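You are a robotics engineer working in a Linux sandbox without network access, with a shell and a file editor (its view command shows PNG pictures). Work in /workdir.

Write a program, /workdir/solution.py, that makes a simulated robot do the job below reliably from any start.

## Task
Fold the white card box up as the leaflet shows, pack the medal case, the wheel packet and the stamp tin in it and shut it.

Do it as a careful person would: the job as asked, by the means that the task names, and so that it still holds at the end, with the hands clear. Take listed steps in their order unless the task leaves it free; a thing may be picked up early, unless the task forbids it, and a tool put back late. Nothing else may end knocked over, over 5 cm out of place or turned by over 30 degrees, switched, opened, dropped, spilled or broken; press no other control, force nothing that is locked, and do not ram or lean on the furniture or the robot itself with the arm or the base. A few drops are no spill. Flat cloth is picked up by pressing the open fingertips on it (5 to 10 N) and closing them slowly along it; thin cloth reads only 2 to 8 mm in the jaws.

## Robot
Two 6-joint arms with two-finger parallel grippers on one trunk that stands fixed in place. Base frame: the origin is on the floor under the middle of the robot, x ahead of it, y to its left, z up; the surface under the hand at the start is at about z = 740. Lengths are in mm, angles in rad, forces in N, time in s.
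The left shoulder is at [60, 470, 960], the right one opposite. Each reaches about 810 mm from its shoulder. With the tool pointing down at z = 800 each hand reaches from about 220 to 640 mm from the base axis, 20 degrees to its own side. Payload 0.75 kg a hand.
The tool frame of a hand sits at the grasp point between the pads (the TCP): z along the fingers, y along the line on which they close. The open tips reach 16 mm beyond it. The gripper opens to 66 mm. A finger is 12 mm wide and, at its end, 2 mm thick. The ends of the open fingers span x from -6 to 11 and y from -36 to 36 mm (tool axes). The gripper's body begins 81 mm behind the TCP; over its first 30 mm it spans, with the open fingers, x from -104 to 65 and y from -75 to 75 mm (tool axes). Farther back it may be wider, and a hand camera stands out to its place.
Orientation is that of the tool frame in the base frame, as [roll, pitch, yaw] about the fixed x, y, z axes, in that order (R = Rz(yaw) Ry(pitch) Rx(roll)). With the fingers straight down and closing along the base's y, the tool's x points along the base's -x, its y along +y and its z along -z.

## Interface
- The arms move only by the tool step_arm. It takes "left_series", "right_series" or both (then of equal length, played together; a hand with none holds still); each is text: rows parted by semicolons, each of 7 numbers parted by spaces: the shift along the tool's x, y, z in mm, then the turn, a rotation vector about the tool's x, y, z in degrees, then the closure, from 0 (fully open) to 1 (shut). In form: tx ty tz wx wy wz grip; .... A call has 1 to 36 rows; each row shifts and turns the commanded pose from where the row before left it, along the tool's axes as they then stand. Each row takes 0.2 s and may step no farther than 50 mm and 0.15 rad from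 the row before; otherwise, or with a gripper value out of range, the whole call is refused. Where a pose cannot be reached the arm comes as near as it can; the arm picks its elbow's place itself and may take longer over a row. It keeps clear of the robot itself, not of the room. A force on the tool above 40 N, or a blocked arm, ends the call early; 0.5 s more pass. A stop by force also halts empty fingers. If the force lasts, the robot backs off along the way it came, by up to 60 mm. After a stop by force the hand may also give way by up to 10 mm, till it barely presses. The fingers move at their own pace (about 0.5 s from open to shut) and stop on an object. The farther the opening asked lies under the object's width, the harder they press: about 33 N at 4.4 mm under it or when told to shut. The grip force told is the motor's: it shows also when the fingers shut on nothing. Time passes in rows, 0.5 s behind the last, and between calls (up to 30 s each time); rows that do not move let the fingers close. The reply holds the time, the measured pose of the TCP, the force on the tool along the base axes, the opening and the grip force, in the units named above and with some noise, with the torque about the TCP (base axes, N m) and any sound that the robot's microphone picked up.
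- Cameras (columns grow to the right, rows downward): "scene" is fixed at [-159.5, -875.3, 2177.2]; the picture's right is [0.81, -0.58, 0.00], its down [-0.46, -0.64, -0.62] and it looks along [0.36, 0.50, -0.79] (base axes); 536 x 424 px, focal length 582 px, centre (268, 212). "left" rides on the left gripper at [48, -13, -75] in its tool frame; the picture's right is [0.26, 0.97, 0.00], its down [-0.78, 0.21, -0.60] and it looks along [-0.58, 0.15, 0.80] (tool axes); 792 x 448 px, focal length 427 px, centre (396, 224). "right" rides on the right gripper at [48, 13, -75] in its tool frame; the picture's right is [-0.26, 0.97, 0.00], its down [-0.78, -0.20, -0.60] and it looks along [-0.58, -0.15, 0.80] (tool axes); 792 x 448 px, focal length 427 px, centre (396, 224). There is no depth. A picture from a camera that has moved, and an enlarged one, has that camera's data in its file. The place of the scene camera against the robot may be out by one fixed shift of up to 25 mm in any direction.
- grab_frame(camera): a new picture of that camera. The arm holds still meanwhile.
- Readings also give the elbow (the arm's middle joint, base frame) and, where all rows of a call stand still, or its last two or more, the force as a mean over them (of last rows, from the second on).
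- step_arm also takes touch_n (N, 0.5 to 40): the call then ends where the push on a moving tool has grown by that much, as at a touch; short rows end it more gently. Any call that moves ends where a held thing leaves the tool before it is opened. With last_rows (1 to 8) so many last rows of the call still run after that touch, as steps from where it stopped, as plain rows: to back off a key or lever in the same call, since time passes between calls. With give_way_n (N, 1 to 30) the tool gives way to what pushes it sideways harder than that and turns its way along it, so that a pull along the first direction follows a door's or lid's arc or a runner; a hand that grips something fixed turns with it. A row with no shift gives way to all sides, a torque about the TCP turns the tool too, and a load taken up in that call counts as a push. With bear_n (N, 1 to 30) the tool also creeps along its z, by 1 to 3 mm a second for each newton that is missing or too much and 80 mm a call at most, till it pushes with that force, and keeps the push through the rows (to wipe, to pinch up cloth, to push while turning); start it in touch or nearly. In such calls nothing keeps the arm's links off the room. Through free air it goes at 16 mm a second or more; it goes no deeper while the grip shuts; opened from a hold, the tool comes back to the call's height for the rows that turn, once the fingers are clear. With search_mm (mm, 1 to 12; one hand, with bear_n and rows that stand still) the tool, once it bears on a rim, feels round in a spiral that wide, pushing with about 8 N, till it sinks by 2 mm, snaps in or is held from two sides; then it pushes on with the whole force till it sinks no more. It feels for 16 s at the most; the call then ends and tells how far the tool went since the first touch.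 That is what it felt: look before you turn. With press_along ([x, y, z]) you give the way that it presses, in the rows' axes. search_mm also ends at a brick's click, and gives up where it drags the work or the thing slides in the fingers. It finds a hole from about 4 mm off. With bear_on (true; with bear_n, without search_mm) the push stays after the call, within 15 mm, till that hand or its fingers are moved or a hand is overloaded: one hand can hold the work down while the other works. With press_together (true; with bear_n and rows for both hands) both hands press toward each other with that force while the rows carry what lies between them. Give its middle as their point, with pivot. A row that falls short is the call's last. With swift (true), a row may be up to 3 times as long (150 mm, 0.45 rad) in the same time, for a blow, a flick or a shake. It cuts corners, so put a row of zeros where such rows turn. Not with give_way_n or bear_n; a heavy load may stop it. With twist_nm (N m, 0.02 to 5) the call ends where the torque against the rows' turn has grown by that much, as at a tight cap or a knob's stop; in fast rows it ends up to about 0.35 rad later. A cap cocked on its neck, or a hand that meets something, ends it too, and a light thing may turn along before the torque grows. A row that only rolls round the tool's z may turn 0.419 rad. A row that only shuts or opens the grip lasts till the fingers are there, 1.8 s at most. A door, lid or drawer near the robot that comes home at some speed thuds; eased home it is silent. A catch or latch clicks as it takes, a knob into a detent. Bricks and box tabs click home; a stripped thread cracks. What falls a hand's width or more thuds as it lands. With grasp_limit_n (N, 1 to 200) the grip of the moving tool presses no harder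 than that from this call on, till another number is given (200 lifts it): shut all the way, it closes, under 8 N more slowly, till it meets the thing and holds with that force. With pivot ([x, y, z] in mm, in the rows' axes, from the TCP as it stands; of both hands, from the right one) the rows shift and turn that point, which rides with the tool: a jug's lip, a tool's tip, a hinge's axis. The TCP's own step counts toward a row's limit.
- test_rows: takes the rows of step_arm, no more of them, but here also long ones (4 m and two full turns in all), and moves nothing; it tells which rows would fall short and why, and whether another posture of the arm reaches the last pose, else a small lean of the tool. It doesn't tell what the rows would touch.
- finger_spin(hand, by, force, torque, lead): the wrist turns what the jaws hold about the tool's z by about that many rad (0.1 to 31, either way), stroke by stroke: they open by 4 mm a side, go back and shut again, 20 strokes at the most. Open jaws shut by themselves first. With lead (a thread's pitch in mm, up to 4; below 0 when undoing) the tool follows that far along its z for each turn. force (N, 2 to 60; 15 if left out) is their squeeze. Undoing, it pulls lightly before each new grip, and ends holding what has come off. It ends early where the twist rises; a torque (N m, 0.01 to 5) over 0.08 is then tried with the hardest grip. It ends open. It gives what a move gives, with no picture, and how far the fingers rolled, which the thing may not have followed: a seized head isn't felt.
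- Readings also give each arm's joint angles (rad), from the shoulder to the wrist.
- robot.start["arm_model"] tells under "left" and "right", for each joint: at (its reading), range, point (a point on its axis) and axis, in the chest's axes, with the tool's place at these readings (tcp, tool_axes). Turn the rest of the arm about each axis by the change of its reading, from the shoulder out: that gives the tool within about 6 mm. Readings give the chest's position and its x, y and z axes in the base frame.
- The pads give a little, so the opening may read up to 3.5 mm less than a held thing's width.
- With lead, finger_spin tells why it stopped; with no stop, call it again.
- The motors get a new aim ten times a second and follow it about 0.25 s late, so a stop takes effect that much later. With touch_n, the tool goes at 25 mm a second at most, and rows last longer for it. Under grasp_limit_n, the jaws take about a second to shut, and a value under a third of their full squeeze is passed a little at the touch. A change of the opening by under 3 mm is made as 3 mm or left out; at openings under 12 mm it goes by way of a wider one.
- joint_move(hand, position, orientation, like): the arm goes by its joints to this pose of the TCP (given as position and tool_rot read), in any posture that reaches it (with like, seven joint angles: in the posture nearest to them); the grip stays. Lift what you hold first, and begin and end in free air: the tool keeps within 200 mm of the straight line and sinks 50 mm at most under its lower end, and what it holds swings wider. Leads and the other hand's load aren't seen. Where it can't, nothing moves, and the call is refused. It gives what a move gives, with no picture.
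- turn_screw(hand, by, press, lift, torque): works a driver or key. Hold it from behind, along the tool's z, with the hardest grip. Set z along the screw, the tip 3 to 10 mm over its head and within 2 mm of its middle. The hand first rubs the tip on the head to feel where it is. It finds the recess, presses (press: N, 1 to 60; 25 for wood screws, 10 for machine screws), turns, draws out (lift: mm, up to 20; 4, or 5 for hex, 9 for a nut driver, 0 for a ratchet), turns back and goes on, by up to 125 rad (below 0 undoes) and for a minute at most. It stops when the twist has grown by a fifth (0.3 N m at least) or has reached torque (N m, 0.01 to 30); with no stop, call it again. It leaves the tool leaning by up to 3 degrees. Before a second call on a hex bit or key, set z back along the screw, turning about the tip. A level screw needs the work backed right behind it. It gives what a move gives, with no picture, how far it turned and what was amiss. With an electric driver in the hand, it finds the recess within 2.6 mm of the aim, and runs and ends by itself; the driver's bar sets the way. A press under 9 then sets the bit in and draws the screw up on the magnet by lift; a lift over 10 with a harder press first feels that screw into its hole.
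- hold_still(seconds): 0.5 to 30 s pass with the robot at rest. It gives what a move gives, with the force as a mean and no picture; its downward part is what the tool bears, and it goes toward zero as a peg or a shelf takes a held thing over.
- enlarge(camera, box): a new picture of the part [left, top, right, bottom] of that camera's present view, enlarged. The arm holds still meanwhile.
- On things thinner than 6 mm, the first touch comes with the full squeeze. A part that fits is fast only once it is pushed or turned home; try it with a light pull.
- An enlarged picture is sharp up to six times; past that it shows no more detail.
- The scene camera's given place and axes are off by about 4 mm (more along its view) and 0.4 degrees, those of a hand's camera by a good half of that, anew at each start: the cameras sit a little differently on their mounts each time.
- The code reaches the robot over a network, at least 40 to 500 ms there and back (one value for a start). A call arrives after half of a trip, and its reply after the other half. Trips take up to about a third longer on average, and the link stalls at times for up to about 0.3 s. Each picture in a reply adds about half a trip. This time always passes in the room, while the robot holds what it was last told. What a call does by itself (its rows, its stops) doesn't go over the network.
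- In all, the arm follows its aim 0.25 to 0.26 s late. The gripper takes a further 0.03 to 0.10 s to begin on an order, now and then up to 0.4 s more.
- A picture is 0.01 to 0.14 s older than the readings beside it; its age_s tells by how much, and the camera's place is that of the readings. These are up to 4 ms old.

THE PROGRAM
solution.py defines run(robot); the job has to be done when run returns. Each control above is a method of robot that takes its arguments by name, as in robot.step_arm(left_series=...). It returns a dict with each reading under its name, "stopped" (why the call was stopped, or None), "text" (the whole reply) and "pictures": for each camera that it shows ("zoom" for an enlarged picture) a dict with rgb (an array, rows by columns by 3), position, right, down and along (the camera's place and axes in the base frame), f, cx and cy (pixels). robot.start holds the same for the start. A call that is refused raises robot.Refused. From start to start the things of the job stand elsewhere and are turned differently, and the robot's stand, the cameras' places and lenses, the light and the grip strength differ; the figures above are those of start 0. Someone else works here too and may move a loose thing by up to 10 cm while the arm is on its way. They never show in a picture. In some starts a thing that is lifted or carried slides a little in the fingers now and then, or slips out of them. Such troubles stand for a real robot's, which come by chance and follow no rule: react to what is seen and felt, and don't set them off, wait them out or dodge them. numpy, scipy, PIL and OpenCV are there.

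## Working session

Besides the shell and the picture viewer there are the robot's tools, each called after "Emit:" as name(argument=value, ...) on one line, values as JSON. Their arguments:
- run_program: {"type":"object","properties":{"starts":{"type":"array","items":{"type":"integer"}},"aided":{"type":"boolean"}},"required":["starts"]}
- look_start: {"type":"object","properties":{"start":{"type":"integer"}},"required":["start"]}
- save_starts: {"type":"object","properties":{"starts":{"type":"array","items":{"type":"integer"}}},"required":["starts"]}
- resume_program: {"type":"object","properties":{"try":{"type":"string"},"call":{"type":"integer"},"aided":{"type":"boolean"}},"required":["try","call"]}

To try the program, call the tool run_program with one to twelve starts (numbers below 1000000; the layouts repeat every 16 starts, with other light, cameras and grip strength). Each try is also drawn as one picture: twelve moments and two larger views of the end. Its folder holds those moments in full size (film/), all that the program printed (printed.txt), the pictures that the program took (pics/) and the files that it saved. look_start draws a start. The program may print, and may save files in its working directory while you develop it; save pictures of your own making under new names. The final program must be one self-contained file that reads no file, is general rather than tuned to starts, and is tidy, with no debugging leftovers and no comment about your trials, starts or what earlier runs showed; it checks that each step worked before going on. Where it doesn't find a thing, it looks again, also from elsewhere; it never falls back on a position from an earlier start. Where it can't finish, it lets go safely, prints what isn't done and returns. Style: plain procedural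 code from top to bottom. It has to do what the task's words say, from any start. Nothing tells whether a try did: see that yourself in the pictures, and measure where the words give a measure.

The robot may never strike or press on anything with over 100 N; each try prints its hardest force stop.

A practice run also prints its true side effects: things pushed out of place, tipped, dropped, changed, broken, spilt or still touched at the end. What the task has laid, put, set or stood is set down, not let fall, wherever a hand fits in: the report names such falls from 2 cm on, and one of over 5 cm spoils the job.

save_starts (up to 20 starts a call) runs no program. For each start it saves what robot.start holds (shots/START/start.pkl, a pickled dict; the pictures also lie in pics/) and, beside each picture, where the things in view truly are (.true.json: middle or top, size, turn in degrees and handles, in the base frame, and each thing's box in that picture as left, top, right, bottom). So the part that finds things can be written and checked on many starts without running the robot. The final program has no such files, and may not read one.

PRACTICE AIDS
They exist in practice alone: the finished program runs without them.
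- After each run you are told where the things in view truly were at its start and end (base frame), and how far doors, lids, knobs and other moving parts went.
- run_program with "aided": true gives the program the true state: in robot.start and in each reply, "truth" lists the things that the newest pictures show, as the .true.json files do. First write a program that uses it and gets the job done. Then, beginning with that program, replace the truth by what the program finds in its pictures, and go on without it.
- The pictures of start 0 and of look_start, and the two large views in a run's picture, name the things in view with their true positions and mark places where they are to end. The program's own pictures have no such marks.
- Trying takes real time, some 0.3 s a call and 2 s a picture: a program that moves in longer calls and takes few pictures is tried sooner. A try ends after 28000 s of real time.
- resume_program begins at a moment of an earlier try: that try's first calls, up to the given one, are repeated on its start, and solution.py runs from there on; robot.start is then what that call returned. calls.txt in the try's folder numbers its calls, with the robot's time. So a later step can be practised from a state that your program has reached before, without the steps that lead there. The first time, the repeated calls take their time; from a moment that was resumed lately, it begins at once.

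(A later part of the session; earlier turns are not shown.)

```bash
cd /workdir; cat src/i_job.py
```

```text
# ---------------------------------------------------------------- folding the box

SIGNS = {'+': 1, '-': -1}
LID_SPOTS = [(0, 190), (30, 190), (-30, 190)]
BASE_SPOTS = [(0, 0), (0, 30), (0, -30), (30, 0), (-30, 0)]


def pry_lid(attempt):
    """Lift the flat lid by pressing a pad against the edge of a wing, and crease it so that it stays off the table."""
    hand, force, top = state['lid hand'], min(10.0 + 1.5 * attempt, 14.0), 68

    def pose(option, angle, out=0.0, height=0.0, inward=0.0, upward=0.0):
        side, T = option
        Q, t = panel_frames({'lid': angle})['lid']
        normal = vec(0.367 * side, 0.93, 0)
        return pad_at(t + Q @ (vec(100 * side, 269.3, -CARD / 2) + out * normal) + height * UP, T, -normal, 30.0,
                      Q @ (upward * UP - inward * normal))

    def plan(side):
        if near_trunk(state['box']):
            return (np.inf,)
        normal = vec(0.367 * side, 0.93, 0)
        along = np.cross(UP, normal)
        Q = rot(np.radians(6) * along)
        options = [(0.1 * abs(tilt) + (2 if side == state['way'] * (-1) ** attempt else 0),
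                    (side, axes(Q @ lean(tilt, along), roll * Q @ normal)))
                   for tilt in range(-20, 21, 10) for roll in (1, -1)]
        options = [each for each in options if inverse(hand, *pose(each[1], top + 2)[:2]) is not None]
        return plan_pair(hand, options, lambda each: [(pose(each, angle), [card_shape({'lid': angle}, NAMES)])
                                                      for angle in (0, 30, 55)], [(33 * side, 108)], [90])

    _, option, hold = arrange(lambda: cheapest(plan(side) for side in (1, -1)))
    travel(hand, pose(option, 0, 10, 90))
    move(hand, pose(option, 0, 10, 12))
    trim(hand)
    press(other_hand(hand), hold, 15)
    move(hand, pose(option, 0, 10), pose(option, 0, 10, upward=-6), step=3)
    # A tip that drags on the table jams, so it comes up to the edge just above where it has felt the table.
    felt = miss(hand)[2]
    move(hand, pose(option, 0, 12, 12), pose(option, 0, 8, felt + 1), pose(option, 0, -2, felt + 1), step=2)
    move_both({hand: [pose(option, 0, 0, felt, inward, -5) for inward in (2, force)],
               **braced(0.5 * force * vec(0.367 * option[0], 0.93, 0))}, step=3)
    move(hand, *[pose(option, angle, inward=force * min(1, 1.6 - angle / 65), upward=min(angle / 15, 1.3))
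                 for angle in (0, 0, 2, 4, 7, 10, *np.linspace(15, top, 9))], step=4)
    wait(20)
    move_both({hand: [pose(option, 0.7 * top, inward=3), pose(option, 0.6 * top, 10), pose(option, 0.6 * top, 25, 40)],
               **braced(NO_PUSH)}, step=4)
    state['folds']['lid'] = 31.0
    unpress()


def crease_lid(attempt):
    """Make the lid stand higher than it does."""
    if not can_carry():
        return pry_lid(attempt)
    top = np.clip(state['folds']['lid'] / 0.6 + 42, 70, 100)
    course = [{}, {'back': 0, 'lid': top, 'flap': state['folds']['flap'] + 5}]
    hand, grip, hold = arrange(lambda: plan_pinch(state['lid hand'], 'flap', [(0, (0, 305), -90)], course, 40,
                                                  [(0, 108), (0, 55)]))
    pinch(hand, grip, 40)
    press(other_hand(hand), hold)
    lead(hand, grip, course[1:])
    wait(20)
    lead(hand, grip, [{'lid': sprung(top) - 5}])
    release(hand, 40)
    unpress()


def rock(hold):
    """Press the creased lid flat, which tips the rest of the blank up so that its panels can be pinched."""
    press(state['lid hand'], hold, 16, 60)
    state['folds'].update(rocked(13))
    look([state['front hand']])
    if state['folds']['tilt'] < 8:
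        unpress()
        look()
        crease_lid(0)
        raise Trouble('the blank does not tip up')


def roll_side(sign):
    """Fold a side wall up and over by turning the wrist, with its front ear for a handle."""
    side, top = 'side' + sign, 155
    choices = [(0.3 * (15 - turn), (116 * SIGNS[sign], -118), 90 + turn * SIGNS[sign]) for turn in (15, 8, 0)]
    course = [rocked(13), {**rocked(22), 'front ear' + sign: 0}, {side: top}]
    hand, grip, hold = arrange(lambda: plan_pinch(state['front hand'], 'front ear' + sign, choices, course, 60,
                                                  LID_SPOTS))
    rock(hold)
    pinch(hand, grip, 60)
    lead(hand, grip, course[1:])
    wait(25)
    lead(hand, grip, [{side: 100}, {side: sprung(top), **rocked(17)}])
    release(hand)
    state['folds'][side] = 82.0
    unpress()


def raise_side(sign, attempt):
    if state['folds']['side' + sign] < 50:
        return roll_side(sign)
    push_panel('side' + sign, 146, [(126 * SIGNS[sign], y) for y in (0, -40, 40)],
               [(-40 * SIGNS[sign], y) for y in (0, 45, -45)] + [(0, 55), (0, -55)], 3, 30)


def fold_ear(name, attempt):
    side, end = SIGNS[name[-1]], -1 if name.startswith('front') else 1
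    push_panel(name, min(156 + 6 * attempt, 166), [(97 * side, 125.5 * end - 2.5)],
               [(-20 * side, -20 * end), (20 * side, -45 * end), (-40 * side, 30 * end), (-40 * side, -45 * end)], 1, 25)


def straighten_side(sign, attempt):
    push_panel('side' + sign, 96 + 2 * attempt, [(126 * SIGNS[sign], y) for y in (0, -40, 40)],
               [(-30 * SIGNS[sign], y) for y in (0, 45, -45)] + [(0, 45), (0, -45)], 3, 10 + 10 * min(attempt, 2))


def crease_front(attempt):
    """Pinch the inner wall so deep that its own crease stays flat, and crease the top and the foot of the front wall."""
    choices = [(0.2 * abs(turn), (0, -131), 90 + turn) for turn in range(-30, 31, 15)]
    rolled, lifted = {'front': 6, 'top': 122}, {'front': 66, 'top': 62}
    course = [rocked(13), {'tilt': 0, 'lid': 20, 'front': 8, 'top': 50, 'inner': 0}, rolled, lifted]

    def plan():
        first = plan_pinch(state['front hand'], 'top', choices, course[:1], 60, LID_SPOTS)
        second = plan_pinch(state['front hand'], 'top', choices, course, 60)
        third = plan_pinch(state['front hand'], 'top', [(0, *second[2][1:3])] if second[2] else [],
                           [rolled, lifted], 0, [(0, 108), (0, 60)])
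        return max(first[0], second[0], third[0]), *second[1:3], first[3], third[3]

    hand, grip, lid_hold, back_hold = arrange(plan)
    rock(lid_hold)
    pinch(hand, grip, 60)
    tilt = state['folds']['tilt']
    unpress()
    state['folds']['tilt'] = tilt
    lead(hand, grip, course[1:2])
    press(state['lid hand'], back_hold)
    lead(hand, grip, [rolled], lambda folds: -3 * UP)
    wait(25)
    move_both(braced(-3 * Y))
    lead(hand, grip, [lifted], lambda folds: 6 * Y)
    wait(20)
    lead(hand, grip, [{'front': 36, 'top': 66}])
    move_both(braced(NO_PUSH))
    release(hand)
    unpress()


def front_axes(tilt):
    return axes(lean(tilt, Y), state['way'] * Y)


def front_pad(angle, radius, push):
    """The outer pad of the open hand pushing on the front wall."""
    Q, t = panel_frames({'front': angle})['front']
    return pad_at(t + Q @ vec(0, -81.5 - radius, -CARD / 2), front_axes(50), Y, 66.0, push * Q[:, 2])


def tuck_pose(dip, height):
    """The outer tip on the front wall at this height, the inner one on the inner wall, which dips below level."""
    a = np.radians(dip)
    y, z = 8.3 + 33 * np.cos(a) + 1.5 * np.sin(a), 49.5 - height - 33 * np.sin(a) + 1.5 * np.cos(a)
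    return pad_at(vec(0, -83, height), front_axes(np.degrees(np.arctan2(z, y))), Y, np.hypot(y, z), 3 * Y)


def astride(y, z, tilt, opening, down=0.0):
    """The hand astride the front wall."""
    T = front_axes(tilt)
    return at(vec(0, y, z) - 3.5 * T[:, 0], T, opening, -down * UP)


def tuck_front(attempt):
    """Raise the front wall, roll the inner wall over the ears and squeeze its tabs into their slots."""
    hand, start = state['front hand'], state['folds']['front']
    rolled = start > 75 and state['folds']['top'] + state['folds']['inner'] > 145
    shapes = [card_shape({'front': 90, 'top': 90, 'inner': 90}, NAMES)]

    def steps(_):
        return [(pose, shapes) for pose in (front_pad(min(start, 80) - 10, 40, 0), tuck_pose(-25, 26),
                                            astride(-79, 17, -14, 30))]

    hold = arrange(lambda: plan_pair(hand, [(0, 'astride')], steps, [(0, 42), (0, 48)]))[2]
    press(other_hand(hand), hold, 18)
    if rolled:
        travel(hand, astride(-66, 100, 0, 54))
        trim(hand)
        move(hand, astride(-66, 22, 0, 54), astride(-75, 20, 0, 14), step=5, loose=True)
    else:
        first = front_pad(min(start, 80) - 10, 40, 0)
        outside = (first[0] - 30 * box_frame(state['box'])[0] @ Y, *first[1:])
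        travel(hand, raised(outside, 70))
        move(hand, outside, first, step=6)
        trim(hand)
        rising = [front_pad(a, r, (a - 30) / 20) for a, r in ((35, 37), (45, 37), (55, 37), (65, 37), (75, 37),
                                                              (83, 35), (89, 32)) if a > min(start, 80)]
        extra = follow(hand, rising, 8)
        tucking = [tuck_pose(*each) for each in ((-25, 26), (-10, 26), (5, 25), (20, 24), (35, 23), (48, 22))]
        extra = follow(hand, [pad_at(vec(0, -83, 27), front_axes(52), Y, 66.0, 3 * Y), *tucking], 12, extra)
        move(hand, (*tucking[-1][:2], 14.0, tucking[-1][3] + extra), loose=True)
        wait(1)
    state['folds'].update(front=90.0, top=90.0, inner=90.0)
    state['clicked'] = False
    move(hand, astride(-75, 20, 0, 28), step=3, loose=True)
    for tilt in (-12, -16, -20):
        move(hand, astride(-79, 17, -14, 30, 2), step=3, loose=True)
        move(hand, astride(-79, 17, -14, 0, 2), loose=True)
        # Rocking the squeezing hand upright lifts the tabs over the base; rocking it back draws them into the slots.
        move(hand, astride(-79, 17, -8, 0, 2), astride(-77.5, 17, -2, 0, 2), astride(-77, 17, 2, 0, 2), step=2, loose=True)
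        move(hand, *[astride(-78 + 0.25 * each, 17, each, 0, 8) for each in (-3, -7, tilt)], step=1.5, loose=True)
        state['locked'] = state['clicked']
        move(hand, astride(-75, 20, 0, 28), step=3, loose=True)
        if state['locked']:
            break
    move(hand, astride(-75, 100, 0, 34), loose=True)
    if not state['locked']:
        state['folds'].update(front=54.0, top=75.0, inner=35.0)
    unpress()


def set_walls():
    """See to it that all four ears are folded in and both side walls stand upright."""
    folds = lambda name: state['folds'][name]
    for name in NAMES[3:7]:
        insist('fold the ears in', lambda k: fold_ear(name, k), lambda: folds(name) > 80)
    for sign in '+-+':
        insist('set the side walls upright', lambda k: straighten_side(sign, k), lambda: folds('side' + sign) > 79, 2, False)


def lock_front(attempt):
    if state['folds']['top'] + state['folds']['inner'] < 50:
        return crease_front(attempt)
    set_walls()
    tuck_front(attempt)


def roll_wing(sign, attempt):
    """Fold a wing of the lid over by turning the wrist."""
    if state['folds']['lid'] + state['folds']['back'] < 15:
        return crease_lid(attempt)
    name, top, lid = 'wing' + sign, 112, state['folds']['lid']
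    choices = [(0.2 * abs(15 - turn), (108 * SIGNS[sign], 248), -90 - turn * SIGNS[sign]) for turn in (0, 15, 30)]
    course = [{}, {'lid': 44}, {name: top}]
    hand, grip, hold = arrange(lambda: plan_pinch(state['lid hand'], name, choices, course, 40, BASE_SPOTS))
    press(other_hand(hand), hold)
    pinch(hand, grip, 40)
    lead(hand, grip, course[1:])
    wait(15)
    lead(hand, grip, [{name: sprung(top)}, {'lid': max(lid, 27)}])
    release(hand)
    unpress()


def fold_flap(attempt, spots=BASE_SPOTS):
    """Pinch the flap and fold it so far that it will spring against the front wall from inside."""
    if not can_carry():
        return crease_lid(attempt)
    top = 108 + 8 * attempt if state['folds']['flap'] < 62 else 25
    course = [{}, {'back': 0, 'lid': 7, 'flap': top}]
    choices = [(0.2 * abs(turn), (0, 306), turn - 90) for turn in range(-30, 31, 15)]
    hand, grip, hold = arrange(lambda: plan_pinch(state['lid hand'], 'flap', choices, course, 40, spots))
    press(other_hand(hand), hold)
    pinch(hand, grip, 40)
    lead(hand, grip, course[1:])
    wait(25)
    lead(hand, grip, [{'flap': 62, 'lid': 11}])
    release(hand)
    unpress()


def press_wing(sign, attempt):
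    """Press a wing down on the lid, which sinks to the table under it."""
    lid = state['folds']['lid']
    push_panel('wing' + sign, min(154 + 4 * attempt, 162), [(112 * SIGNS[sign], y) for y in (195, 182, 210)], BASE_SPOTS,
               4 + attempt, 25, lambda angle: {'back': 0, 'lid': np.interp(angle, (80, 112), (lid, 0))})
    state['folds']['lid'] = min(lid, 8)


def crease_back(attempt, spots=((0, 52), (0, 40))):
    """Draw the lid up by its flap, keeping it taut so that the back wall folds and the lid stays straight."""
    top = min(82 + 4 * attempt, 88)
    course = [{}, {'back': 25, 'lid': 10}, {'back': top, 'lid': 6, 'flap': state['folds']['flap'] - 14}]
    choices = [(0.2 * abs(turn), (0, 303), turn - 90) for turn in range(-30, 31, 15)]
    hand, grip, hold = arrange(lambda: plan_pinch(state['lid hand'], 'flap', choices, course, 40, spots))
    press(other_hand(hand), hold, 17)
    pinch(hand, grip, 40)
    lead(hand, grip, course[1:], lambda folds: -9 * min(1, folds['back'] / 20) * lean(90 - folds['back'] - 10, -Y))
    wait(25)
    lead(hand, grip, [{'back': sprung(top - 15), 'lid': 15, 'flap': state['folds']['flap'] + 4}])
    release(hand)
    unpress()


def fold_box():
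    folds = lambda name: state['folds'][name]
    goal = work_places()[0]
    clear_way(goal)
    insist('lift the lid off the table', crease_lid, lambda: folds('lid') > 24, 8)
    insist('draw the blank near', lambda k: shift_box(goal), lambda: np.abs(rim(goal) - rim(state['box'])).max() < 25,
           1, False, None)
    for sign in SIGNS:
        insist('raise the side walls', lambda k: raise_side(sign, k), lambda: folds('side' + sign) > 65)
    set_walls()
    insist('crease the front wall', crease_front, lambda: folds('front') > 22 and folds('top') + folds('inner') > 50, 2, False)
    insist('lock the front wall', lock_front, lambda: state['locked'], 5)
    for sign in SIGNS:
        insist('fold the wings up', lambda k: roll_wing(sign, k), lambda: folds('wing' + sign) > 48)
    insist('fold the flap', fold_flap, lambda: 48 < folds('flap') < 78, 2, False)
    for sign in SIGNS:
        insist('fold the wings in', lambda k: press_wing(sign, k), lambda: folds('wing' + sign) > 87, 2, False)
    insist('raise the back wall', crease_back, lambda: folds('back') > 32, 3, False)


# ---------------------------------------------------------------- packing and shutting

SLOTS = {'medal case': (42, -23), 'wheel packet': (-22, 31), 'stamp tin': (-31, -26)}
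FREE_FLOOR = [(50, 35), (45, 22), (58, 45)]


def floor_spot(x, y):
    """A spot of the packing plan, which is laid in the box so that each good is on the side that it comes from."""
    return state['way'] * x, state['way'] * state['wheel side'] * y + 2


def slot(name):
    R, origin = box_frame(state['box'])
    return np.append(origin + R @ vec(*floor_spot(*SLOTS[name]), CARD), state['box'][2])


def plan_packing():
    """The cost of the hardest of the moves that pack the box and shut it."""
    before, cost = dict(state['goods']), plan_shutting()[0]
    for name in GOODS:
        cost = max(cost, plan_good(name, slot(name))[0]) if cost < np.inf else cost
        state['goods'][name] = slot(name)
    state['goods'] = before
    return (cost,)


def closing_pose(back, lid, forth=0.0, down=0.0, off=0.0):
    """The upper tip of the open hand on the lid's outer face, the lower one no nearer than the back wall."""
    Q, t = panel_frames({'back': back, 'lid': lid})['lid']
    point = t + Q @ vec(0, 129.7 + 52, -2.5 - off)
    tilt = min(62, np.degrees(np.arccos(np.clip((83.5 - point[1]) / 66, 0, 1))))
    T = axes(lean(tilt, -Y), state['way'] * Y)
    return at(point + 33 * state['way'] * T[:, 1] - 3.5 * T[:, 0], T, 66.0, -forth * Y - down * UP)


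def front_tip(y, z, tilt, forth=0.0, down=0.0):
    T = front_axes(tilt)
    return at(vec(0, y - 2, z) - 3.5 * T[:, 0], T, 0.0, forth * Y - down * UP)


def under_lid():
    """The open hand just off the lid's outer face, with its lower tip clear of the table."""
    return closing_pose(max(state['folds']['back'], 37), 15, off=10)


def behind_lid(height):
    """The open hand well behind the back wall, from where it can reach in under the lid."""
    p, *rest = under_lid()
    return p + box_frame(state['box'])[0] @ vec(0, 105 - state['folds']['back'] / 3, height), *rest


def plan_shutting():
    pusher = (behind_lid(50), under_lid(), closing_pose(90, 28), closing_pose(90, 92), backed(closing_pose(90, 60), 60))
    stop = (front_tip(-135, 110, 40), front_tip(-83, 42, 45), front_tip(-70, 56, 34))
    return (max(judge(state[hand], [(pose, []) for pose in poses])[0]
                for hand, poses in (('lid hand', pusher), ('front hand', stop))),)


def swing_lid(pusher, stop):
    """One hand swings the back wall up and then the lid over, while the other keeps the box in place."""
    travel(stop, front_tip(-130, 90, 45))
    move(stop, front_tip(-92, 42, 45))
    trim(stop)
    move(stop, front_tip(-83, 42, 45))
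    travel(pusher, behind_lid(50))
    move(pusher, behind_lid(15), under_lid())
    trim(pusher)
    move(pusher, closing_pose(52, 15), closing_pose(70, 18, 1, 1), step=4)
    move_both({pusher: [closing_pose(90, 28, 3, 2)], stop: [front_tip(-83, 42, 45, 3, 1)]}, step=4)
    move(pusher, closing_pose(90, 45, 3, 3), closing_pose(90, 60, 2, 3), step=3)


def tuck_flap(pusher, guide):
    """One hand folds the flap in behind the front wall, while the other presses the lid home."""
    move_both({pusher: [closing_pose(90, 60, 0, 3)],
               guide: [front_tip(-88, 42, 45), front_tip(-110, 56, 36), front_tip(-110, 88, 34)]}, step=4)
    held = 69 + np.clip(miss(pusher)[2], -9, 3)
    move(pusher, closing_pose(90, held, 0, 3), step=3)
    move_both({pusher: [closing_pose(90, held, 2, 3)],
               guide: [front_tip(-88, 87, 34), front_tip(-78, 80, 34, 2), front_tip(-66, 75, 34, 4)]}, step=3)
    # The flap rubs on the guiding finger, which keeps its distance from the pushing hand as the box slides with that.
    for y, down in ((-69, 6), (-71, 10), (-72, 14)):
        y += np.clip(miss(pusher)[1], -10, 10)
        move_both({pusher: [closing_pose(90, 81, 2, down)], guide: [front_tip(y, 56, 34, 4)]}, step=3)
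        if miss(pusher)[2] < 2:
            break
    move_both({pusher: [closing_pose(90, 84, 0, down)], guide: [front_tip(y - 12, 56, 34), front_tip(-100, 66, 36)]}, step=2)
    move(pusher, closing_pose(90, 92, 0, 10), step=3)
    if miss(pusher)[2] < 7:
        wait(20)
        state['folds'].update(back=90.0, lid=90.0, flap=90.0)
    else:
        state['folds'].update(SPRUNG_OPEN)
    move_both({pusher: [closing_pose(90, 60), backed(closing_pose(90, 60), 60)],
               guide: [backed(front_tip(-100, 66, 36), 60)]}, step=4)


def insist(what, action, done, tries=4, needed=True, check=look):
    """Do an action, which is told how often it was tried before, until done says that it has worked."""
    for attempt in range(tries):
        if done():
            return
        try:
            action(attempt)
            if check:
                check()
        except (Trouble, state['robot'].Refused) as trouble:
            print('Trying to %s: %s.' % (what, trouble))
            let_go()
            look()
    if needed and not done():
        raise Failure('could not %s' % what)


def pack_box():
    set_down = []

    def make_ready(attempt):
        for name in GOODS:
            draw_out(name)
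        arrange(plan_packing)

    def pack(name, again):
        state['packed'].discard(name)
        if again:
            recover_good(name)
        move_good(name, slot(name))
        set_down.append(name)

    def make_sure(name):
        insist('pack the ' + name, lambda k: pack(name, True), lambda: overhang(name) < 12, 2)
        state['packed'].add(name)

    insist('set the box within reach', make_ready, lambda: plan_packing()[0] < EASY + 6, 3, False, None)
    for name in GOODS:
        insist('pack the ' + name, lambda k: pack(name, k > 0), lambda: name in set_down and overhang(name) < 0, 4, False)
        make_sure(name)
    for name in GOODS:
        seek_good(name, state['views'])
        make_sure(name)


def is_shut():
    """Whether the newest views show the lid down and the goods hidden; its print is as blue as the medal case."""
    return state['folds']['back'] + state['folds']['lid'] > 175 \
        and all(find_good(view, name)[1] < 0.6 for view in state['views'] for name in ('wheel packet', 'stamp tin'))


def shut_lid(attempt):
    """Shut the lid, or first crease its flap or the back wall again where that has been flattened."""
    spots = [floor_spot(x, y) for x, y in FREE_FLOOR]
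    if attempt % 4 and state['folds']['flap'] < 38:
        return fold_flap(0, spots)
    if state['folds']['back'] < 26:
        return crease_back(1, spots)
    if plan_shutting()[0] > EASY + 8:
        arrange(plan_shutting)
    swing_lid(state['lid hand'], state['front hand'])
    tuck_flap(state['lid hand'], state['front hand'])


def shut_box():
    insist('shut the lid', shut_lid, is_shut, 8)


def run(robot):
    parts = [(survey, 'finding the things'), (fold_box, 'folding the box'), (pack_box, 'packing the goods'),
             (shut_box, 'shutting the box')]
    begin(robot)
    try:
        while parts:
            parts[0][0]()
            parts.pop(0)
    except (Failure, Trouble, robot.Refused) as reason:
        print('Stopped: %s. Not done: %s.' % (reason, ', '.join(what for _, what in parts)))
        let_go()
    try:
        park(*HANDS)
    except (Trouble, robot.Refused) as reason:
        print('The hands are not parked: %s.' % reason)
```

```bash
cd /workdir; cat tool/fm.sh; cat tool/br.sh; for s in 317 318 320 321; do echo == $s; sed -n '/pack the medal/,$p' runs/112_start$s/brief.txt | cut -c1-220 | head -30; done
```

```text
#!/bin/bash
python3 - "$@" <<'P'
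import sys,glob
from PIL import Image,ImageDraw
fs=sorted(glob.glob('/workdir/runs/%s_*/f_*.jpg'%sys.argv[1]))[:10]; n=min(5,len(fs))
W=Image.new('RGB',(n*300,(len(fs)+4)//5*285))
for k,f in enumerate(fs):
    im=Image.open(f).resize((300,285)); ImageDraw.Draw(im).text((5,5),f[-8:-4],fill='red'); W.paste(im,(k%5*300,k//5*285))
W.save('/workdir/pics/s.png')
P
#!/bin/bash
# br.sh RUN starts...
r=$1; shift
for s in "$@"; do echo "=== $s"; cat /workdir/runs/${r}_start$s/brief.txt | grep -vE '^ +(~|File|try:|raise)' | sed -E 's/ unseen.*//; s/\(the readings.*//; s/the force on the tool passed its limit at/F/; s/; the commanded pose.*//; s/stopped in //; s/, [0-9]+ plans [0-9]+s//' | tr -d '\n' | sed -E 's/#/\n#/g; s/ +/ /g' | cut -c1-${W:-420}; echo; done
== 317
 [c10 from 19, 18 plans 63s]#22 pack the medal case t=2032   (medal case off [-5.  1. -0.])Trying to pack the medal case: DROPPED at [ 50. -36.  76.].
  > 
 fallen t=2125 [ 57. -42.  13.] slopes [-16.   0.  74.]   (medal case off [-0. -8. -3.]) draw [-44.  48.]   (medal case off [4. 2. 1.])  > 
  > 
#24 pack the wheel packet t=2213    !t=2247 heard: thud
Trying to pack the wheel packet: DROPPED at [-78. 208. 213.].
  > b=25
 fallen t=2302 [-186.  278.   11.] slopes [ 0.  3. 87.]  draw [49.  0.]  draw [49.  0.]   > 
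#26 pack the stamp tin t=2420   (stamp tin off [-3. -0. -3.])  (stamp tin off [ 9. -1. -1.])  > l=7
  (medal case off [-4.  1.  1.])  (wheel packet off [ 1. -7.  2.])  (stamp tin off [-3.  4.  1.])#31 shut the lid t=2477   > b=88 l=95 w+=66 w-=72 fl=68 y=-20 TRUE be-:90 fl:85 w-:93
end t=2601 real 4667
== 318
#22 pack the medal case t=2155 Trying to pack the medal case: DROPPED at [  97. -146.   63.].
  > 
 fallen t=2240 [  82. -149.   12.] slopes [-1. 21. 69.]   > 
#24 pack the wheel packet t=2284 Trying to pack the wheel packet: DROPPED at [-21.  48.  75.].
  > 
 fallen t=2379 [-27.  46.  14.] slopes [ 0.  1. 89.]  draw [23. -9.]   (wheel packet off [13. -5. -1.])  > x=448 y=-25
Trying to pack the wheel packet: the fingers do not hold the wheel packet.
  > l=13
 fallen t=2515 [-25.  47.  15.] slopes [ 1.  4. 86.]  draw [-16. -42.]   > l=10 x=434 y=-62 yaw=-21 TRUE box [1. 3. 0.] SCORE 417
  > y=-66
Trying to pack the wheel packet: the wheel packet is out of reach.
  > 
 fallen t=2633 [-25.  46.  14.] slopes [ 0. -2. 88.]  draw [-15. -43.]   > b=35 x=421 y=-106 yaw=-16
  > 
Trying to pack the wheel packet: the wheel packet is out of reach.
  > 
#26 pack the stamp tin t=2700    !stop t=2726 stopped in row 10 (right hand): the held thing left the tool; the commanded pose is now the measured one
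Trying to pack the stamp tin: stopped in row 10 (right hand): the held thing left the tool; the commanded pose is now the measured one.
  > 
 fallen t=2766 [  47. -367.    9.] slopes [-11.   0.  79.]   (stamp tin off [ 4. -0. -2.])  (stamp tin off [-2.  1. -3.])  (stamp tin off [ 5. -1.  2.])  > 
  (medal case off [-2.  1. -6.])  (wheel packet off [-3.  4.  0.])  (stamp tin off [-2.  4.  1.])#31 shut the lid t=2814   > b=88 l=94 w+=67 w-=82 fl=70 y=-110 TRUE be-:90 fl:84 be+:90 w-:94
end t=2935 real 5341
== 320
 [c9 from 19, 33 plans 85s]#22 pack the medal case t=2143 Trying to pack the medal case: DROPPED at [ 52. -79.  74.].
  >  TRUE l:14 b:30
 fallen t=2230 [  39. -119.   12.] slopes [ 0. 11. 79.]   >  TRUE l:14 b:30
#24 pack the wheel packet t=2273 Trying to pack the wheel packet: DROPPED at [-46. 129. 146.].
  > b=16 w+=84 fl=46 TRUE fl:54
 fallen t=2382 [-42.  98.  21.] slopes [  4. -14.  75.]   > l=14 fl=50 TRUE l:9 b:20
 fallen t=2455 [ 197. -458.   11.] slopes [ 0.  1. 89.]   >  TRUE l:9 b:20
#26 pack the stamp tin t=2505   >  TRUE l:9 b:20
  (wheel packet off [-1.  4.  1.])#31 shut the lid t=2559   > x=410 y=-20 yaw=-24 TRUE fl:52 l:7 b:21
 [c12 from inf, 108 plans 67s]  > b=39 l=11 TRUE l:16
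  > b=88 l=94 w+=67 w-=62 fl=70 TRUE be-:89 fl:85 w-:94
end t=2808 real 5191
== 321
 [c8 from 20, 35 plans 89s]#22 pack the medal case t=2112 Trying to pack the medal case: DROPPED at [ 101. -129.   73.].
  > 
 fallen t=2197 [ 105. -124.    9.] slopes [-26.   0.  64.]   > l=11 x=406 y=-18
#24 pack the wheel packet t=2244 Trying to pack the wheel packet: DROPPED at [-19.  33.  75.].
  > 
 fallen t=2341 [-19.  37.  15.] slopes [-2. -1. 88.]   (wheel packet off [4. 2. 1.])  (wheel packet off [ 4. -0.  0.])  > 
#26 pack the stamp tin t=2393 Trying to pack the stamp tin: DROPPED at [-14. -56.  75.].
  > 
 fallen t=2485 [-19. -13.  16.] slopes [  0. -15.  75.] Trying to pack the stamp tin: the fingers do not hold the stamp tin.
  > l=8 x=417 y=-47 TRUE l:12
 fallen t=2579 [-18. -23.  19.] slopes [-1. 25. 65.] Trying to pack the stamp tin: the fingers do not hold the stamp tin.
  >  TRUE l:12
 fallen t=2654 [-12. -19.  11.] slopes [-0.  9. 81.]   (stamp tin off [ 5. -0.  0.])  >  TRUE l:12
  (wheel packet off [-2.  5.  3.])  (stamp tin off [-3.  1.  0.])#31 shut the lid t=2702   > b=86 l=83 w+=66 y=-54 yaw=-15 TRUE be-:89 fl:92 be+:89 w+:97
  > b=90 l=93 w-=62 fl=70 TRUE be-:89 fl:85 be+:89 w-:93
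end t=2915 real 5176
```

```bash
cd /workdir; for s in 312 313 314 315 317 318 319 320 321; do echo == $s; grep -n -B2 -A2 '!stop' runs/112_start$s/brief.txt | cut -c1-200; done; ls runs/112_start316/pics | tail -40 | head -40
```

```text
== 312
1-calibrated with 16 views
2:  (medal case off [-6. -6.  2.])  (wheel packet off [3. 1. 1.])#1 clear_way t=109   (medal case off [0. 0. 4.])  (medal case off [-4. -2. -1.])   !stop t=156 stopped in row 13 (right hand): the held
3-Trying to put the stamp tin aside: stopped in row 13 (right hand): the held thing left the tool; the commanded pose is now the measured one.
4-  > x=489 y=69 yaw=-24
--
24- [c12 from inf, 8 plans 50s]  > T=14 l=14 w+=0
25-  > T=0 l=20 f=31 t=67
26:#14 lock the front wall t=1409  [c7]   !stop t=1450 stopped in row 4 (right hand): the held thing left the tool; the commanded pose is now the measured one
27:   !stop t=1451 stopped in row 1 (right hand): the held thing left the tool; the commanded pose is now the measured one
28:   !stop t=1453 stopped in row 4 (right hand): the held thing left the tool; the commanded pose is now the measured one
29-   !t=1492 heard: click, click
30-  > b=3 f=90 t=86 s+=90 s-=90 fe-=90 i=94 x=393 y=-82 TRUE b:-1
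== 313
== 314
22-  > T=0 l=20 f=24 t=71 be+=94 be-=98 i=3 x=358
23-#14 lock the front wall t=1461   > l=22 w+=4 x=362 y=-14 yaw=0
24: [c8 from inf, 20 plans 55s]   !stop t=1539 stopped in row 4 (right hand): the held thing left the tool; the commanded pose is now the measured one
25:   !stop t=1542 stopped in row 3 (right hand): the held thing left the tool; the commanded pose is now the measured one
26-   !t=1557 heard: click, click
27-  > l=26 f=90 t=86 s+=90 s-=90 fe+=90 fe-=90 be+=90 i=94 x=356 y=2
== 315
25- [c8 from 16, 15 plans 45s]  > T=13 l=13 w-=0 be+=90
26-  > T=0 l=22 f=34 t=69 be+=94
27:#14 lock the front wall t=1438  [c7]   !stop t=1481 stopped in row 4 (right hand): the held thing left the tool; the commanded pose is now the measured one
28:   !stop t=1484 stopped in row 3 (right hand): the held thing left the tool; the commanded pose is now the measured one
29-   !t=1511 heard: click, click
30-  > l=25 f=90 t=86 s+=90 s-=90 fe+=90 fe-=90 i=94 x=391 y=-70
== 317
18- [c7 from inf, 8 plans 46s]  > T=13 l=13 be-=92
19-  > T=0 l=21 f=32 t=71 be-=96 i=3
20:#14 lock the front wall t=1207  [c7]   !stop t=1249 stopped in row 4 (right hand): the force on the tool passed its limit at 40 N (the readings are from after the
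21-Trying to lock the front wall: stopped in row 4 (right hand): the force on the tool passed its limit at 40 N (the readings are from after the stop); the commanded pose is now the measured one.
22-  > f=51 t=74 i=25 x=388
23- [c7]  > y=-82
24: [c7]   !stop t=1385 stopped in row 4 (right hand): the held thing left the tool; the commanded pose is now the measured one
25-   !t=1403 heard: click, click
26-  > l=24 f=90 t=86 s+=90 s-=90 fe+=90 i=94 x=393 y=-78
== 318
19- [c9 from inf, 16 plans 48s]  > T=13 l=13
20-  > T=0 l=20 f=30 t=71 i=6
21:#14 lock the front wall t=1311  [c7]   !stop t=1352 stopped in row 4 (right hand): the force on the tool passed its limit at 40 N (the readings are from after the
22-Trying to lock the front wall: stopped in row 4 (right hand): the force on the tool passed its limit at 40 N (the readings are from after the stop); the commanded pose is now the measured one.
23-  > f=52 t=74 s-=78 i=21 x=394 y=-82
24- [c5]  > 
25- [c12 from 12, 6 plans 3s]  > s-=82 TRUE t+i:90
26: [c7]   !stop t=1544 stopped in row 4 (right hand): the held thing left the tool; the commanded pose is now the measured one
27-   !t=1560 heard: click, click
28-  > l=25 f=90 t=86 s+=90 s-=90 fe+=90 fe-=90 i=94 x=398
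--
52-Trying to pack the wheel packet: the wheel packet is out of reach.
53-  > 
54:#26 pack the stamp tin t=2700    !stop t=2726 stopped in row 10 (right hand): the held thing left the tool; the commanded pose is now the measured one
55-Trying to pack the stamp tin: stopped in row 10 (right hand): the held thing left the tool; the commanded pose is now the measured one.
56-  > 
== 319
21- [c7 from 20, 20 plans 52s]  > T=12 l=12 w-=0 fl=0 TRUE fl:7
22-  > T=0 l=20 f=38 t=63 fl=7
23:#14 lock the front wall t=1458  [c7]   !stop t=1504 stopped in row 3 (right hand): the held thing left the tool; the commanded pose is now the measured one
24-   !t=1534 heard: click, click
25-  > l=23 f=90 t=86 s+=90 s-=90 fe-=90 be+=88 i=94 x=380
== 320
19- [c10 from inf, 26 plans 50s]  > T=13 l=13
20-  > T=0 l=21 f=32 t=69
21:#14 lock the front wall t=1246  [c7]   !stop t=1285 stopped in row 4 (right hand): the force on the tool passed its limit at 40 N (the readings are from after the
22-Trying to lock the front wall: stopped in row 4 (right hand): the force on the tool passed its limit at 40 N (the readings are from after the stop); the commanded pose is now the measured one.
23-  > f=50 t=72 s+=80 i=9
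24: [c7]   !stop t=1362 stopped in row 4 (right hand): the force on the tool passed its limit at 40 N (the readings are from after the
25-Trying to lock the front wall: stopped in row 4 (right hand): the force on the tool passed its limit at 40 N (the readings are from after the stop); the commanded pose is now the measured one.
26-  > t=75 s+=74 fe-=90 i=26 y=-82 TRUE fe-:94
--
28-  > x=404 y=-86 TRUE fe-:94
29- [c5 from 25, 4 plans 52s]  > s-=83 TRUE fe-:94
30: [c7]   !stop t=1592 stopped in row 4 (right hand): the held thing left the tool; the commanded pose is now the measured one
31-   !t=1607 heard: click, click
32-  > f=90 t=86 s+=90 s-=90 i=94 x=410 y=-82
== 321
21- [c8 from 17, 8 plans 42s]  > T=13 l=13
22-  > T=0 l=22 f=34 t=69
23:#14 lock the front wall t=1417  [c7]   !stop t=1459 stopped in row 4 (right hand): the held thing left the tool; the commanded pose is now the measured one
24-   !t=1475 heard: click, click
25-  > l=25 f=90 t=86 s+=90 s-=90 fe+=90 fe-=90 i=94 x=392 y=-80
838_right.json
838_right.png
842_left.json
842_left.png
845_left.json
845_left.png
848_left.json
848_left.png
853_right.json
853_right.png
856_right.json
856_right.png
859_right.json
859_right.png
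863_left.json
863_left.png
869_left.json
869_left.png
875_left.json
875_left.png
879_left.json
879_left.png
880_right.json
880_right.png
899_left.json
899_left.png
900_right.json
900_right.png
927_left.json
927_left.png
928_right.json
928_right.png
956_left.json
956_left.png
957_right.json
957_right.png
984_left.json
984_left.png
985_right.json
985_right.png
```

```bash
cd /workdir; sed -n '/^# -.*goods/,$p' src/h_skills.py | head -330; grep -n '^# ---' src/*.py
```

```text
# ---------------------------------------------------------------- moving the goods

FLOOR_SPOTS = [(x, y) for y in (40, -25, 108) for x in (0, -35, 35)]


def grasp_pose(place, grip, opening, height=0.0):
    """The pose that holds a good at place, or this much higher."""
    turn, tilt, bank = grip
    T = rot_z(place[3] + turn) @ rot_x(np.radians(bank)) @ axes(lean(tilt, X), Y)
    return place[:3] + (6 + 0.35 * abs(bank) + height) * UP - TIP * T[:, 2] - 3 * T[:, 0], T, opening, NO_PUSH


def wall_gap(points):
    """How far the nearest of these points is from card that stands upright."""
    (R, origin), (Q, t, _) = box_frame(state['box']), card_shape({})
    return gaps((points - origin) @ R, Q, t, PANEL_LOW, PANEL_HIGH)[:, np.abs(Q[:, 2, 2]) < 0.6].min(initial=99)


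def card_in_jaws(pose, width):
    """Whether the fingers would catch card as they shut on a thing of this width."""
    stroke = np.linspace(width - 8, pose[2] + 6, 6) / 2
    return wall_gap(tips(pose) + list(product((-4, 1, 6, 11), (*stroke, *-stroke), (0, -12, -24, -36))) @ pose[1].T) < 2


def plan_good(name, goal):
    """The hand, its grip and the good's yaw at the goal, for taking a good to the place goal."""
    place, size, shapes = state['goods'].pop(name), GOODS[name], [card_shape({})]
    options = [(0.1 * abs(tilt) + 0.7 * abs(bank), ((turn, tilt, bank), goal + [0, 0, 0, flip - turn]))
               for turn in np.arange(symmetry(name)) * 2 * np.pi / symmetry(name)
               for tilt in range(-40, 41, 10) for bank in (0, 12, -12) for flip in (0, np.pi)]

    def steps(option):
        if card_in_jaws(grasp_pose(place, option[0], 66), size[1]):
            return []
        return [(grasp_pose(where, option[0], opening, height), shapes) for where, opening, height in
                ((place, 66, 0), (place, 66, 80), *((option[1], size[1] + 6, height) for height in (120, 60, 0)))]

    plan = cheapest(plan_pair(hand, options, steps, ()) for hand in HANDS)
    state['goods'][name] = place
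    return plan


def draw_good(name, goal, spots=()):
    """Draw a good to the point goal with the finger tips on its top, holding the card at one of the spots if one is free."""
    place = state['goods'].pop(name)
    way = np.append(goal[:2] - place[:2], 0)

    def options(heading):
        return [(0.1 * tilt, axes(lean(tilt, level(heading)), level(heading + turn)))
                for tilt in range(0, 51, 10) for turn in (90, 270)]

    def pose(T, part, height, push=0.0):
        tip = place[:3] + part * way + (GOODS[name][2] + height) * UP - lowest_corner(T)
        return tip - TIP * T[:, 2], T, 12.0, push * (0.4 * part * way / max(10, np.linalg.norm(way)) - UP)

    def steps(T):
        return [(pose(T, part, height), [card_shape({})]) for part, height in ((0, 0), (1, 0), (1, 60))]

    for held_at in (spots, ()):
        cost, hand, T, hold = cheapest(plan_pair(each, options(heading), steps, held_at)
                                       for each in HANDS for heading in range(0, 360, 45))
        if cost < EASY + 4:
            break
    state['goods'][name] = place
    if cost == np.inf:
        raise Trouble('the %s is out of reach' % name)
    park(hand if hold else other_hand(hand))
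    if hold:
        press(other_hand(hand), hold, 12)
    travel(hand, pose(T, 0 if hold else 1, 60))
    move(hand, pose(T, 0, 12))
    trim(hand)
    move(hand, pose(T, 0, 0), pose(T, 0, 0, 5), pose(T, 1, 0, 5), pose(T, 1, 60), step=5)
    state['goods'][name] = vec(*goal[:2], *place[2:])
    if hold:
        unpress()


def draw_out(name):
    """Draw a good away from the robot's trunk, if it lies too near that to be grasped."""
    if state['goods'][name][0] < 245:
        draw_good(name, vec(280, state['goods'][name][1]))
        seek_good(name)


def draw_clear(name):
    """Draw a good a little way off, if card hems it in and it can be grasped more easily from there."""
    place, (Q, middle) = state['goods'][name], good_frame(name, state['goods'][name])
    body = middle + list(product(*[np.linspace(-0.5, 0.5, 14)] * 2, [0.5])) * (GOODS[name] - 12) @ Q.T

    def cost(way):
        state['goods'][name] = place + np.append(0.7 * way, 0)
        return plan_good(name, state['goods'][name])[0] + 0.1 * np.linalg.norm(way) + 6 * way.any()

    ways = [distance * Q @ level(heading) for distance in (25, 45, 65) for heading in range(0, 360, 45)]
    ways = [way for way in ways if (middle + way)[0] > 250 and cdist([middle + way], state['table']).min() < 50
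            and min(wall_gap(body + part * way) for part in (0.3, 0.6, 1)) > 2]
    way = min([np.zeros(3), *ways], key=cost)
    state['goods'][name] = place
    if way.any():
        draw_good(name, middle + way, FLOOR_SPOTS)
        seek_good(name)
        look()


def grasp(hand, name, width, slack):
    """Shut the fingers on a good; card that is caught with it makes it seem wider."""
    move(hand, backed(pose_aimed(hand), 0, 0.0), grasp_limit_n=12)
    wait(1)
    if not -5 < jaws(hand) - width < slack:
        raise Trouble('the fingers do not hold the %s' % name)


def pick(name, goal):
    """Grasp a good in a way that allows setting it down at goal; gives the hand, its grip and the two places."""
    for _ in range(6):
        draw_out(name)
        place = state['goods'][name]
        _, hand, option, _ = plan_good(name, goal)
        if option is None:
            raise Trouble('the %s is out of reach' % name)
        grip, end = option
        park(other_hand(hand))
        travel(hand, grasp_pose(place, grip, 66, 100))
        move(hand, grasp_pose(place, grip, 66, 36))
        trim(hand)
        seek_good(name, [take_view(hand)])
        seen = state['goods'][name]
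        turn = wrap((seen[3] - place[3]) * symmetry(name)) / symmetry(name)
        if np.linalg.norm((seen - place)[:2]) < 25 and abs(turn) < 0.25:
            place = vec(*seen[:3], place[3] + turn)
            move(hand, grasp_pose(place, grip, 66, 24), grasp_pose(place, grip, 66), step=4)
            grasp(hand, name, GOODS[name][1], 1.8 + 0.1 * abs(grip[2]))
            return hand, grip, place, end
    raise Trouble('the %s does not stay in its place' % name)


def carry_good(hand, name, Q, middle, end):
    """Carry the grasped good, which has these axes and this middle, to above the pose end, no higher than need be."""
    (p0, R0, *_), (p1, R1, *_) = pose_aimed(hand), end
    turns = np.linspace(inverse(hand, p0, R0, strict=False), inverse(hand, p1, R1, strict=False), 25)
    poses = [(p, forward(hand, q)[1], 0.0, NO_PUSH) for p, q in zip(np.linspace(p0, p1, 25), turns)]
    shapes, size = [card_shape({})], GOODS[name]
    lattice = np.array([[x, y, 0] for x in np.linspace(-0.5, 0.5, 7) for y in np.linspace(-0.5, 0.5, 4)])
    held = (middle - 5 * UP + lattice * size @ Q.T - p0) @ R0

    def lack(pose):
        q = inverse(hand, *pose[:2])
        load = np.c_[pose[0] + held @ pose[1].T, np.full(len(held), 9.0)]
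        return 999 if q is None else tightness(np.vstack([load, balls(hand, q, size[1])]), shapes)

    heights = [min(range(16, 260, 10), key=lambda height: lack(raised(pose, height)) + 0.01 * height) for pose in poses]
    way = [raised(pose, max(heights[max(0, k - 1):k + 2])) for k, pose in enumerate(poses)]
    width = jaws(hand)
    move(hand, way[0], step=6)
    if abs(jaws(hand) - width) > 4:
        move(hand, poses[0], step=6)
        raise Trouble('the %s does not come up in the fingers' % name)
    move(hand, *way[1:], step=14)


def move_good(name, goal):
    """Pick a good up and set it down at the place goal."""
    hand, grip, start, end = pick(name, goal)
    del state['goods'][name]
    try:
        pose = grasp_pose(end, grip, 0)
        carry_good(hand, name, *good_frame(name, start), pose)
        trim(hand)
        expected = end + np.append(pose_now(hand)[0] - pose[0], 0)
        seen, quality = find_good(take_view(hand), name, expected[2])
        if quality > 0.7 and np.linalg.norm((seen - expected)[:2]) < 35:
            sliding = np.append(unit(np.cross(UP, pose[1][:, 1])), 0)
            end = end - (seen - expected) @ sliding * sliding
        move(hand, (vec(*grasp_pose(end, grip, 0)[0][:2], pose_aimed(hand)[0][2]), *pose[1:]))
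        move(hand, grasp_pose(end, grip, 0, 10), step=6)
        trim(hand)
        move(hand, grasp_pose(end, grip, 0), step=3)
        move(hand, grasp_pose(end, grip, GOODS[name][1] + 6), loose=True)
        move(hand, grasp_pose(end, grip, GOODS[name][1] + 6, 75), loose=True, grasp_limit_n=200)
    finally:
        state['goods'][name] = vec(*tips(pose_now(hand))[:2], goal[2], end[3])
    seek_good(name, [take_view(hand)])


def free_spots(name, goal):
    """Spots on the table for a good, the best first, that are off the box's way to the place goal."""
    spots, others = state['table'], [each[:3] for other, each in state['goods'].items() if other != name]
    spots = spots[np.abs(cdist(spots, [shoulder(hand) for hand in HANDS]).min(1) - 440) < 130]
    room = np.min([way_gaps(spots, goal).clip(0, 80), cdist(spots, others).min(1) - 35]
                  + [gaps(spots, Q[None], t[None], *span)[:, 0] - 20 for Q, t, *span in state['leaflet']], axis=0)
    order = np.argsort(0.04 * np.linalg.norm(spots - state['goods'][name][:3], axis=1) - room)
    return spots[order[room[order] > 50]]


def loose_grasps(name, Q, middle):
    """Ways to grasp a good that has these axes and this middle: a price, the axis that is gripped, and the pose."""
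    size = GOODS[name]
    for k, roll, tilt, bank, aside in product(np.flatnonzero((size < 60) & (np.abs(Q[2]) < 0.8)), (1, -1),
                                              range(-45, 46, 15), (0, 15, -15), (0, 0.3, -0.3)):
        T = axes(Q[2, k] * Q[:, k] - UP, roll * Q[:, k]) @ rot_x(np.radians(bank)) @ rot_y(np.radians(tilt))
        shift, depth = aside * Q[:, int(k == 0)], 11 - 0.35 / np.max(np.abs(T[:, 2] @ Q) / size)
        pose = middle + size[0] * shift + (depth - TIP) * T[:, 2] - 3 * T[:, 0], T, min(66, size[k] + 14), NO_PUSH
        if abs(shift[2]) < 0.15 and (k == 2 or not bank) and not card_in_jaws(pose, size[k]):
            yield 8 * abs(Q[2, k]) + 0.05 * abs(tilt) + 0.3 * abs(bank) + 2 * (k == 2) + 20 * abs(aside), k, pose


def plan_righting(hand, name, Q, middle, spots):
    """Plan to grasp a good across any two faces and to put it at one of the spots, flat or so that it tips over flat."""
    size, shapes, options = GOODS[name], [card_shape({})], []
    for price, k, start in loose_grasps(name, Q, middle):
        normal = start[1][:, 1] if k == 2 else Q[:, 2]
        normal = normal * np.copysign(1, normal[2])
        righted = rot((np.arccos(min(1, normal[2])) - 0.85 * (k == 2)) * unit(np.cross(normal + 1e-6 * X, UP)))
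        for turn, spot in product(range(0, 360, 45), spots[spots[:, 1] * SIDE[hand] > 0][:40:8]):
            E = rot_z(np.radians(turn)) @ righted
            end = spot + (np.abs(E @ Q)[2] @ size / 2 + 1) * UP + E @ (start[0] - middle), E @ start[1], size[k] + 6, NO_PUSH
            options.append((price, (size[k], start, end)))
    return plan_pair(hand, options, lambda each: [(raised(each[k], height), shapes)
                                                  for k, height in ((1, 0), (1, 70), (2, 70), (2, 0))], ())


def right_good(name, Q, middle):
    """Lay a good flat on the table; if no grasp fits, draw its top away from the nearest wall instead."""
    spots = free_spots(name, state['box'])
    del state['goods'][name]
    _, hand, option, _ = cheapest(plan_righting(each, name, Q, middle, spots) for each in HANDS)
    if option is None:
        top = middle + 0.5 / np.max(np.abs(Q[2]) / GOODS[name]) * UP
        state['goods'][name] = np.append(top - GOODS[name][2] * UP, 0)
        away = max(map(level, range(0, 360, 15)), key=lambda way: wall_gap([middle + 5 * way]))
        return draw_good(name, middle + 25 * away, FLOOR_SPOTS)
    width, start, end = option
    try:
        park(other_hand(hand))
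        travel(hand, raised(backed(start, 40), 70))
        move(hand, backed(start, 40))
        trim(hand)
        move(hand, start, step=4)
        grasp(hand, name, width, 1.5)
        carry_good(hand, name, Q, middle, end)
        move(hand, backed(end, 0, 0.0), step=4)
        release(hand, end[2])
        move(hand, raised(pose_aimed(hand), 30), grasp_limit_n=200)
    finally:
        state['goods'][name] = vec(*tips(pose_now(hand))[:2], TABLE, 0)


def recover_good(name):
    """Look for a good that has left the fingers, and see to it that it lies flat and free."""
    for _ in range(4):
        views = views_round(state['goods'][name][:3])
        fallen = find_fallen(views, name)
        if not fallen or block_corners(name, *fallen)[:, 2].max() < TABLE + GOODS[name][2] + 12:
            seek_good(name, views)
            draw_out(name)
            return draw_clear(name)
        right_good(name, *fallen)
        look()
    raise Trouble('the %s does not come to lie flat' % name)


# ---------------------------------------------------------------- moving the box

RIM = np.array([[side * x, y, CARD] for side in (1, -1) for x, y in ((85, -190), (135, -140), (135, 135), (122, 260),
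                                                                     (65, 325))])


def places_between(start, goal, count):
    return start + np.outer(np.linspace(0, 1, count), np.append((goal - start)[:2], wrap(goal[2] - start[2])))


def rim(box):
    R, origin = box_frame(box)
    return origin + RIM @ R.T


def near_trunk(box):
    """Whether a panel that rises at this place could meet the robot's trunk."""
    return rim(box)[:, 0].min() < PLATFORM[3][0] + 15


def room_for(box):
    """Whether the box would lie on the table, and off the trunk and the leaflet, at this place."""
    R, origin = box_frame(box)
    return not near_trunk(box) and cdist(origin + np.outer((-110, 0, 190), R @ Y), state['table']).min(1).max() < 45 \
        and all(gaps(rim(box), Q[None], t[None], *span).min() > 25 for Q, t, *span in state['leaflet'])


def work_places(turning=True):
    """Places for the box, turned anew or as it is, the handiest first."""
    way = state['way']
    turns = np.radians(np.arange(-24, 25, 12)) if turning else [wrap(state['box'][2] - np.arccos(way))]
    places = sorted(((x, y, turn) for x in range(335, 490 if turning else 540, 25) for y in range(-155, 95, 35)
                     for turn in turns), key=lambda each: np.linalg.norm((each - vec(410, -50, 0)) * [1, 0.5, 150]))
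    places = [vec(x, way * y, wrap(turn + np.arccos(way))) for x, y, turn in places]
    return [place for place in places if room_for(place)] or [state['box']]


def way_gaps(points, goal):
    """How far points lie from the card's way to the place goal, and from where a hand works before its front there."""
    before = goal - 110 * box_frame(goal)[0] @ Y
    return np.min([card_gaps(points, box) for box in (*places_between(state['box'], goal, 6), before)], axis=0)


def overhang(name):
    """How far a good juts out of the space that the lid's wings and flap leave in the box."""
    R, origin = box_frame(state['box'])
    corners = (good_corners(name, state['goods'][name]) - origin) @ R
    return np.max(np.abs(corners[:, :2] - [0, 4]) - [77.5, 71])


def clear_way(goal):
    """Put aside the goods that lie where the box is to go."""
    def put_aside(name, attempt):
        if attempt:
            recover_good(name)
        draw_out(name)
        for spot in free_spots(name, goal):
            if plan_good(name, np.append(spot, 0))[0] < EASY:
                return move_good(name, np.append(spot, 0))

    def is_clear(name):
        return name in state['packed'] or way_gaps(good_corners(name, state['goods'][name]), goal).min() > 12

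    for name in GOODS:
        insist('put the %s aside' % name, lambda k: put_aside(name, k), lambda: is_clear(name), 3, False, None)


def can_carry():
src/a_base.py:10:# ---------------------------------------------------------------- geometry and kinematics
src/b_model.py:3:# ---------------------------------------------------------------- the card blank
src/c_vision.py:3:# ---------------------------------------------------------------- cameras
src/d_room.py:3:# ---------------------------------------------------------------- seeing the goods, the leaflet and the bare table
src/d_shape.py:3:# ---------------------------------------------------------------- seeing how the box is folded
src/e_plan.py:3:# ---------------------------------------------------------------- choosing postures that reach and keep clear
src/f_motion.py:3:# ---------------------------------------------------------------- moving
src/g_look.py:3:# ---------------------------------------------------------------- looking
src/h_skills.py:3:# ---------------------------------------------------------------- holding, pinching and pushing card
src/h_skills.py:178:# ---------------------------------------------------------------- moving the goods
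src/h_skills.py:440:# ---------------------------------------------------------------- moving the box
src/i_job.py:3:# ---------------------------------------------------------------- folding the box
src/i_job.py:314:# ---------------------------------------------------------------- packing and shutting
```

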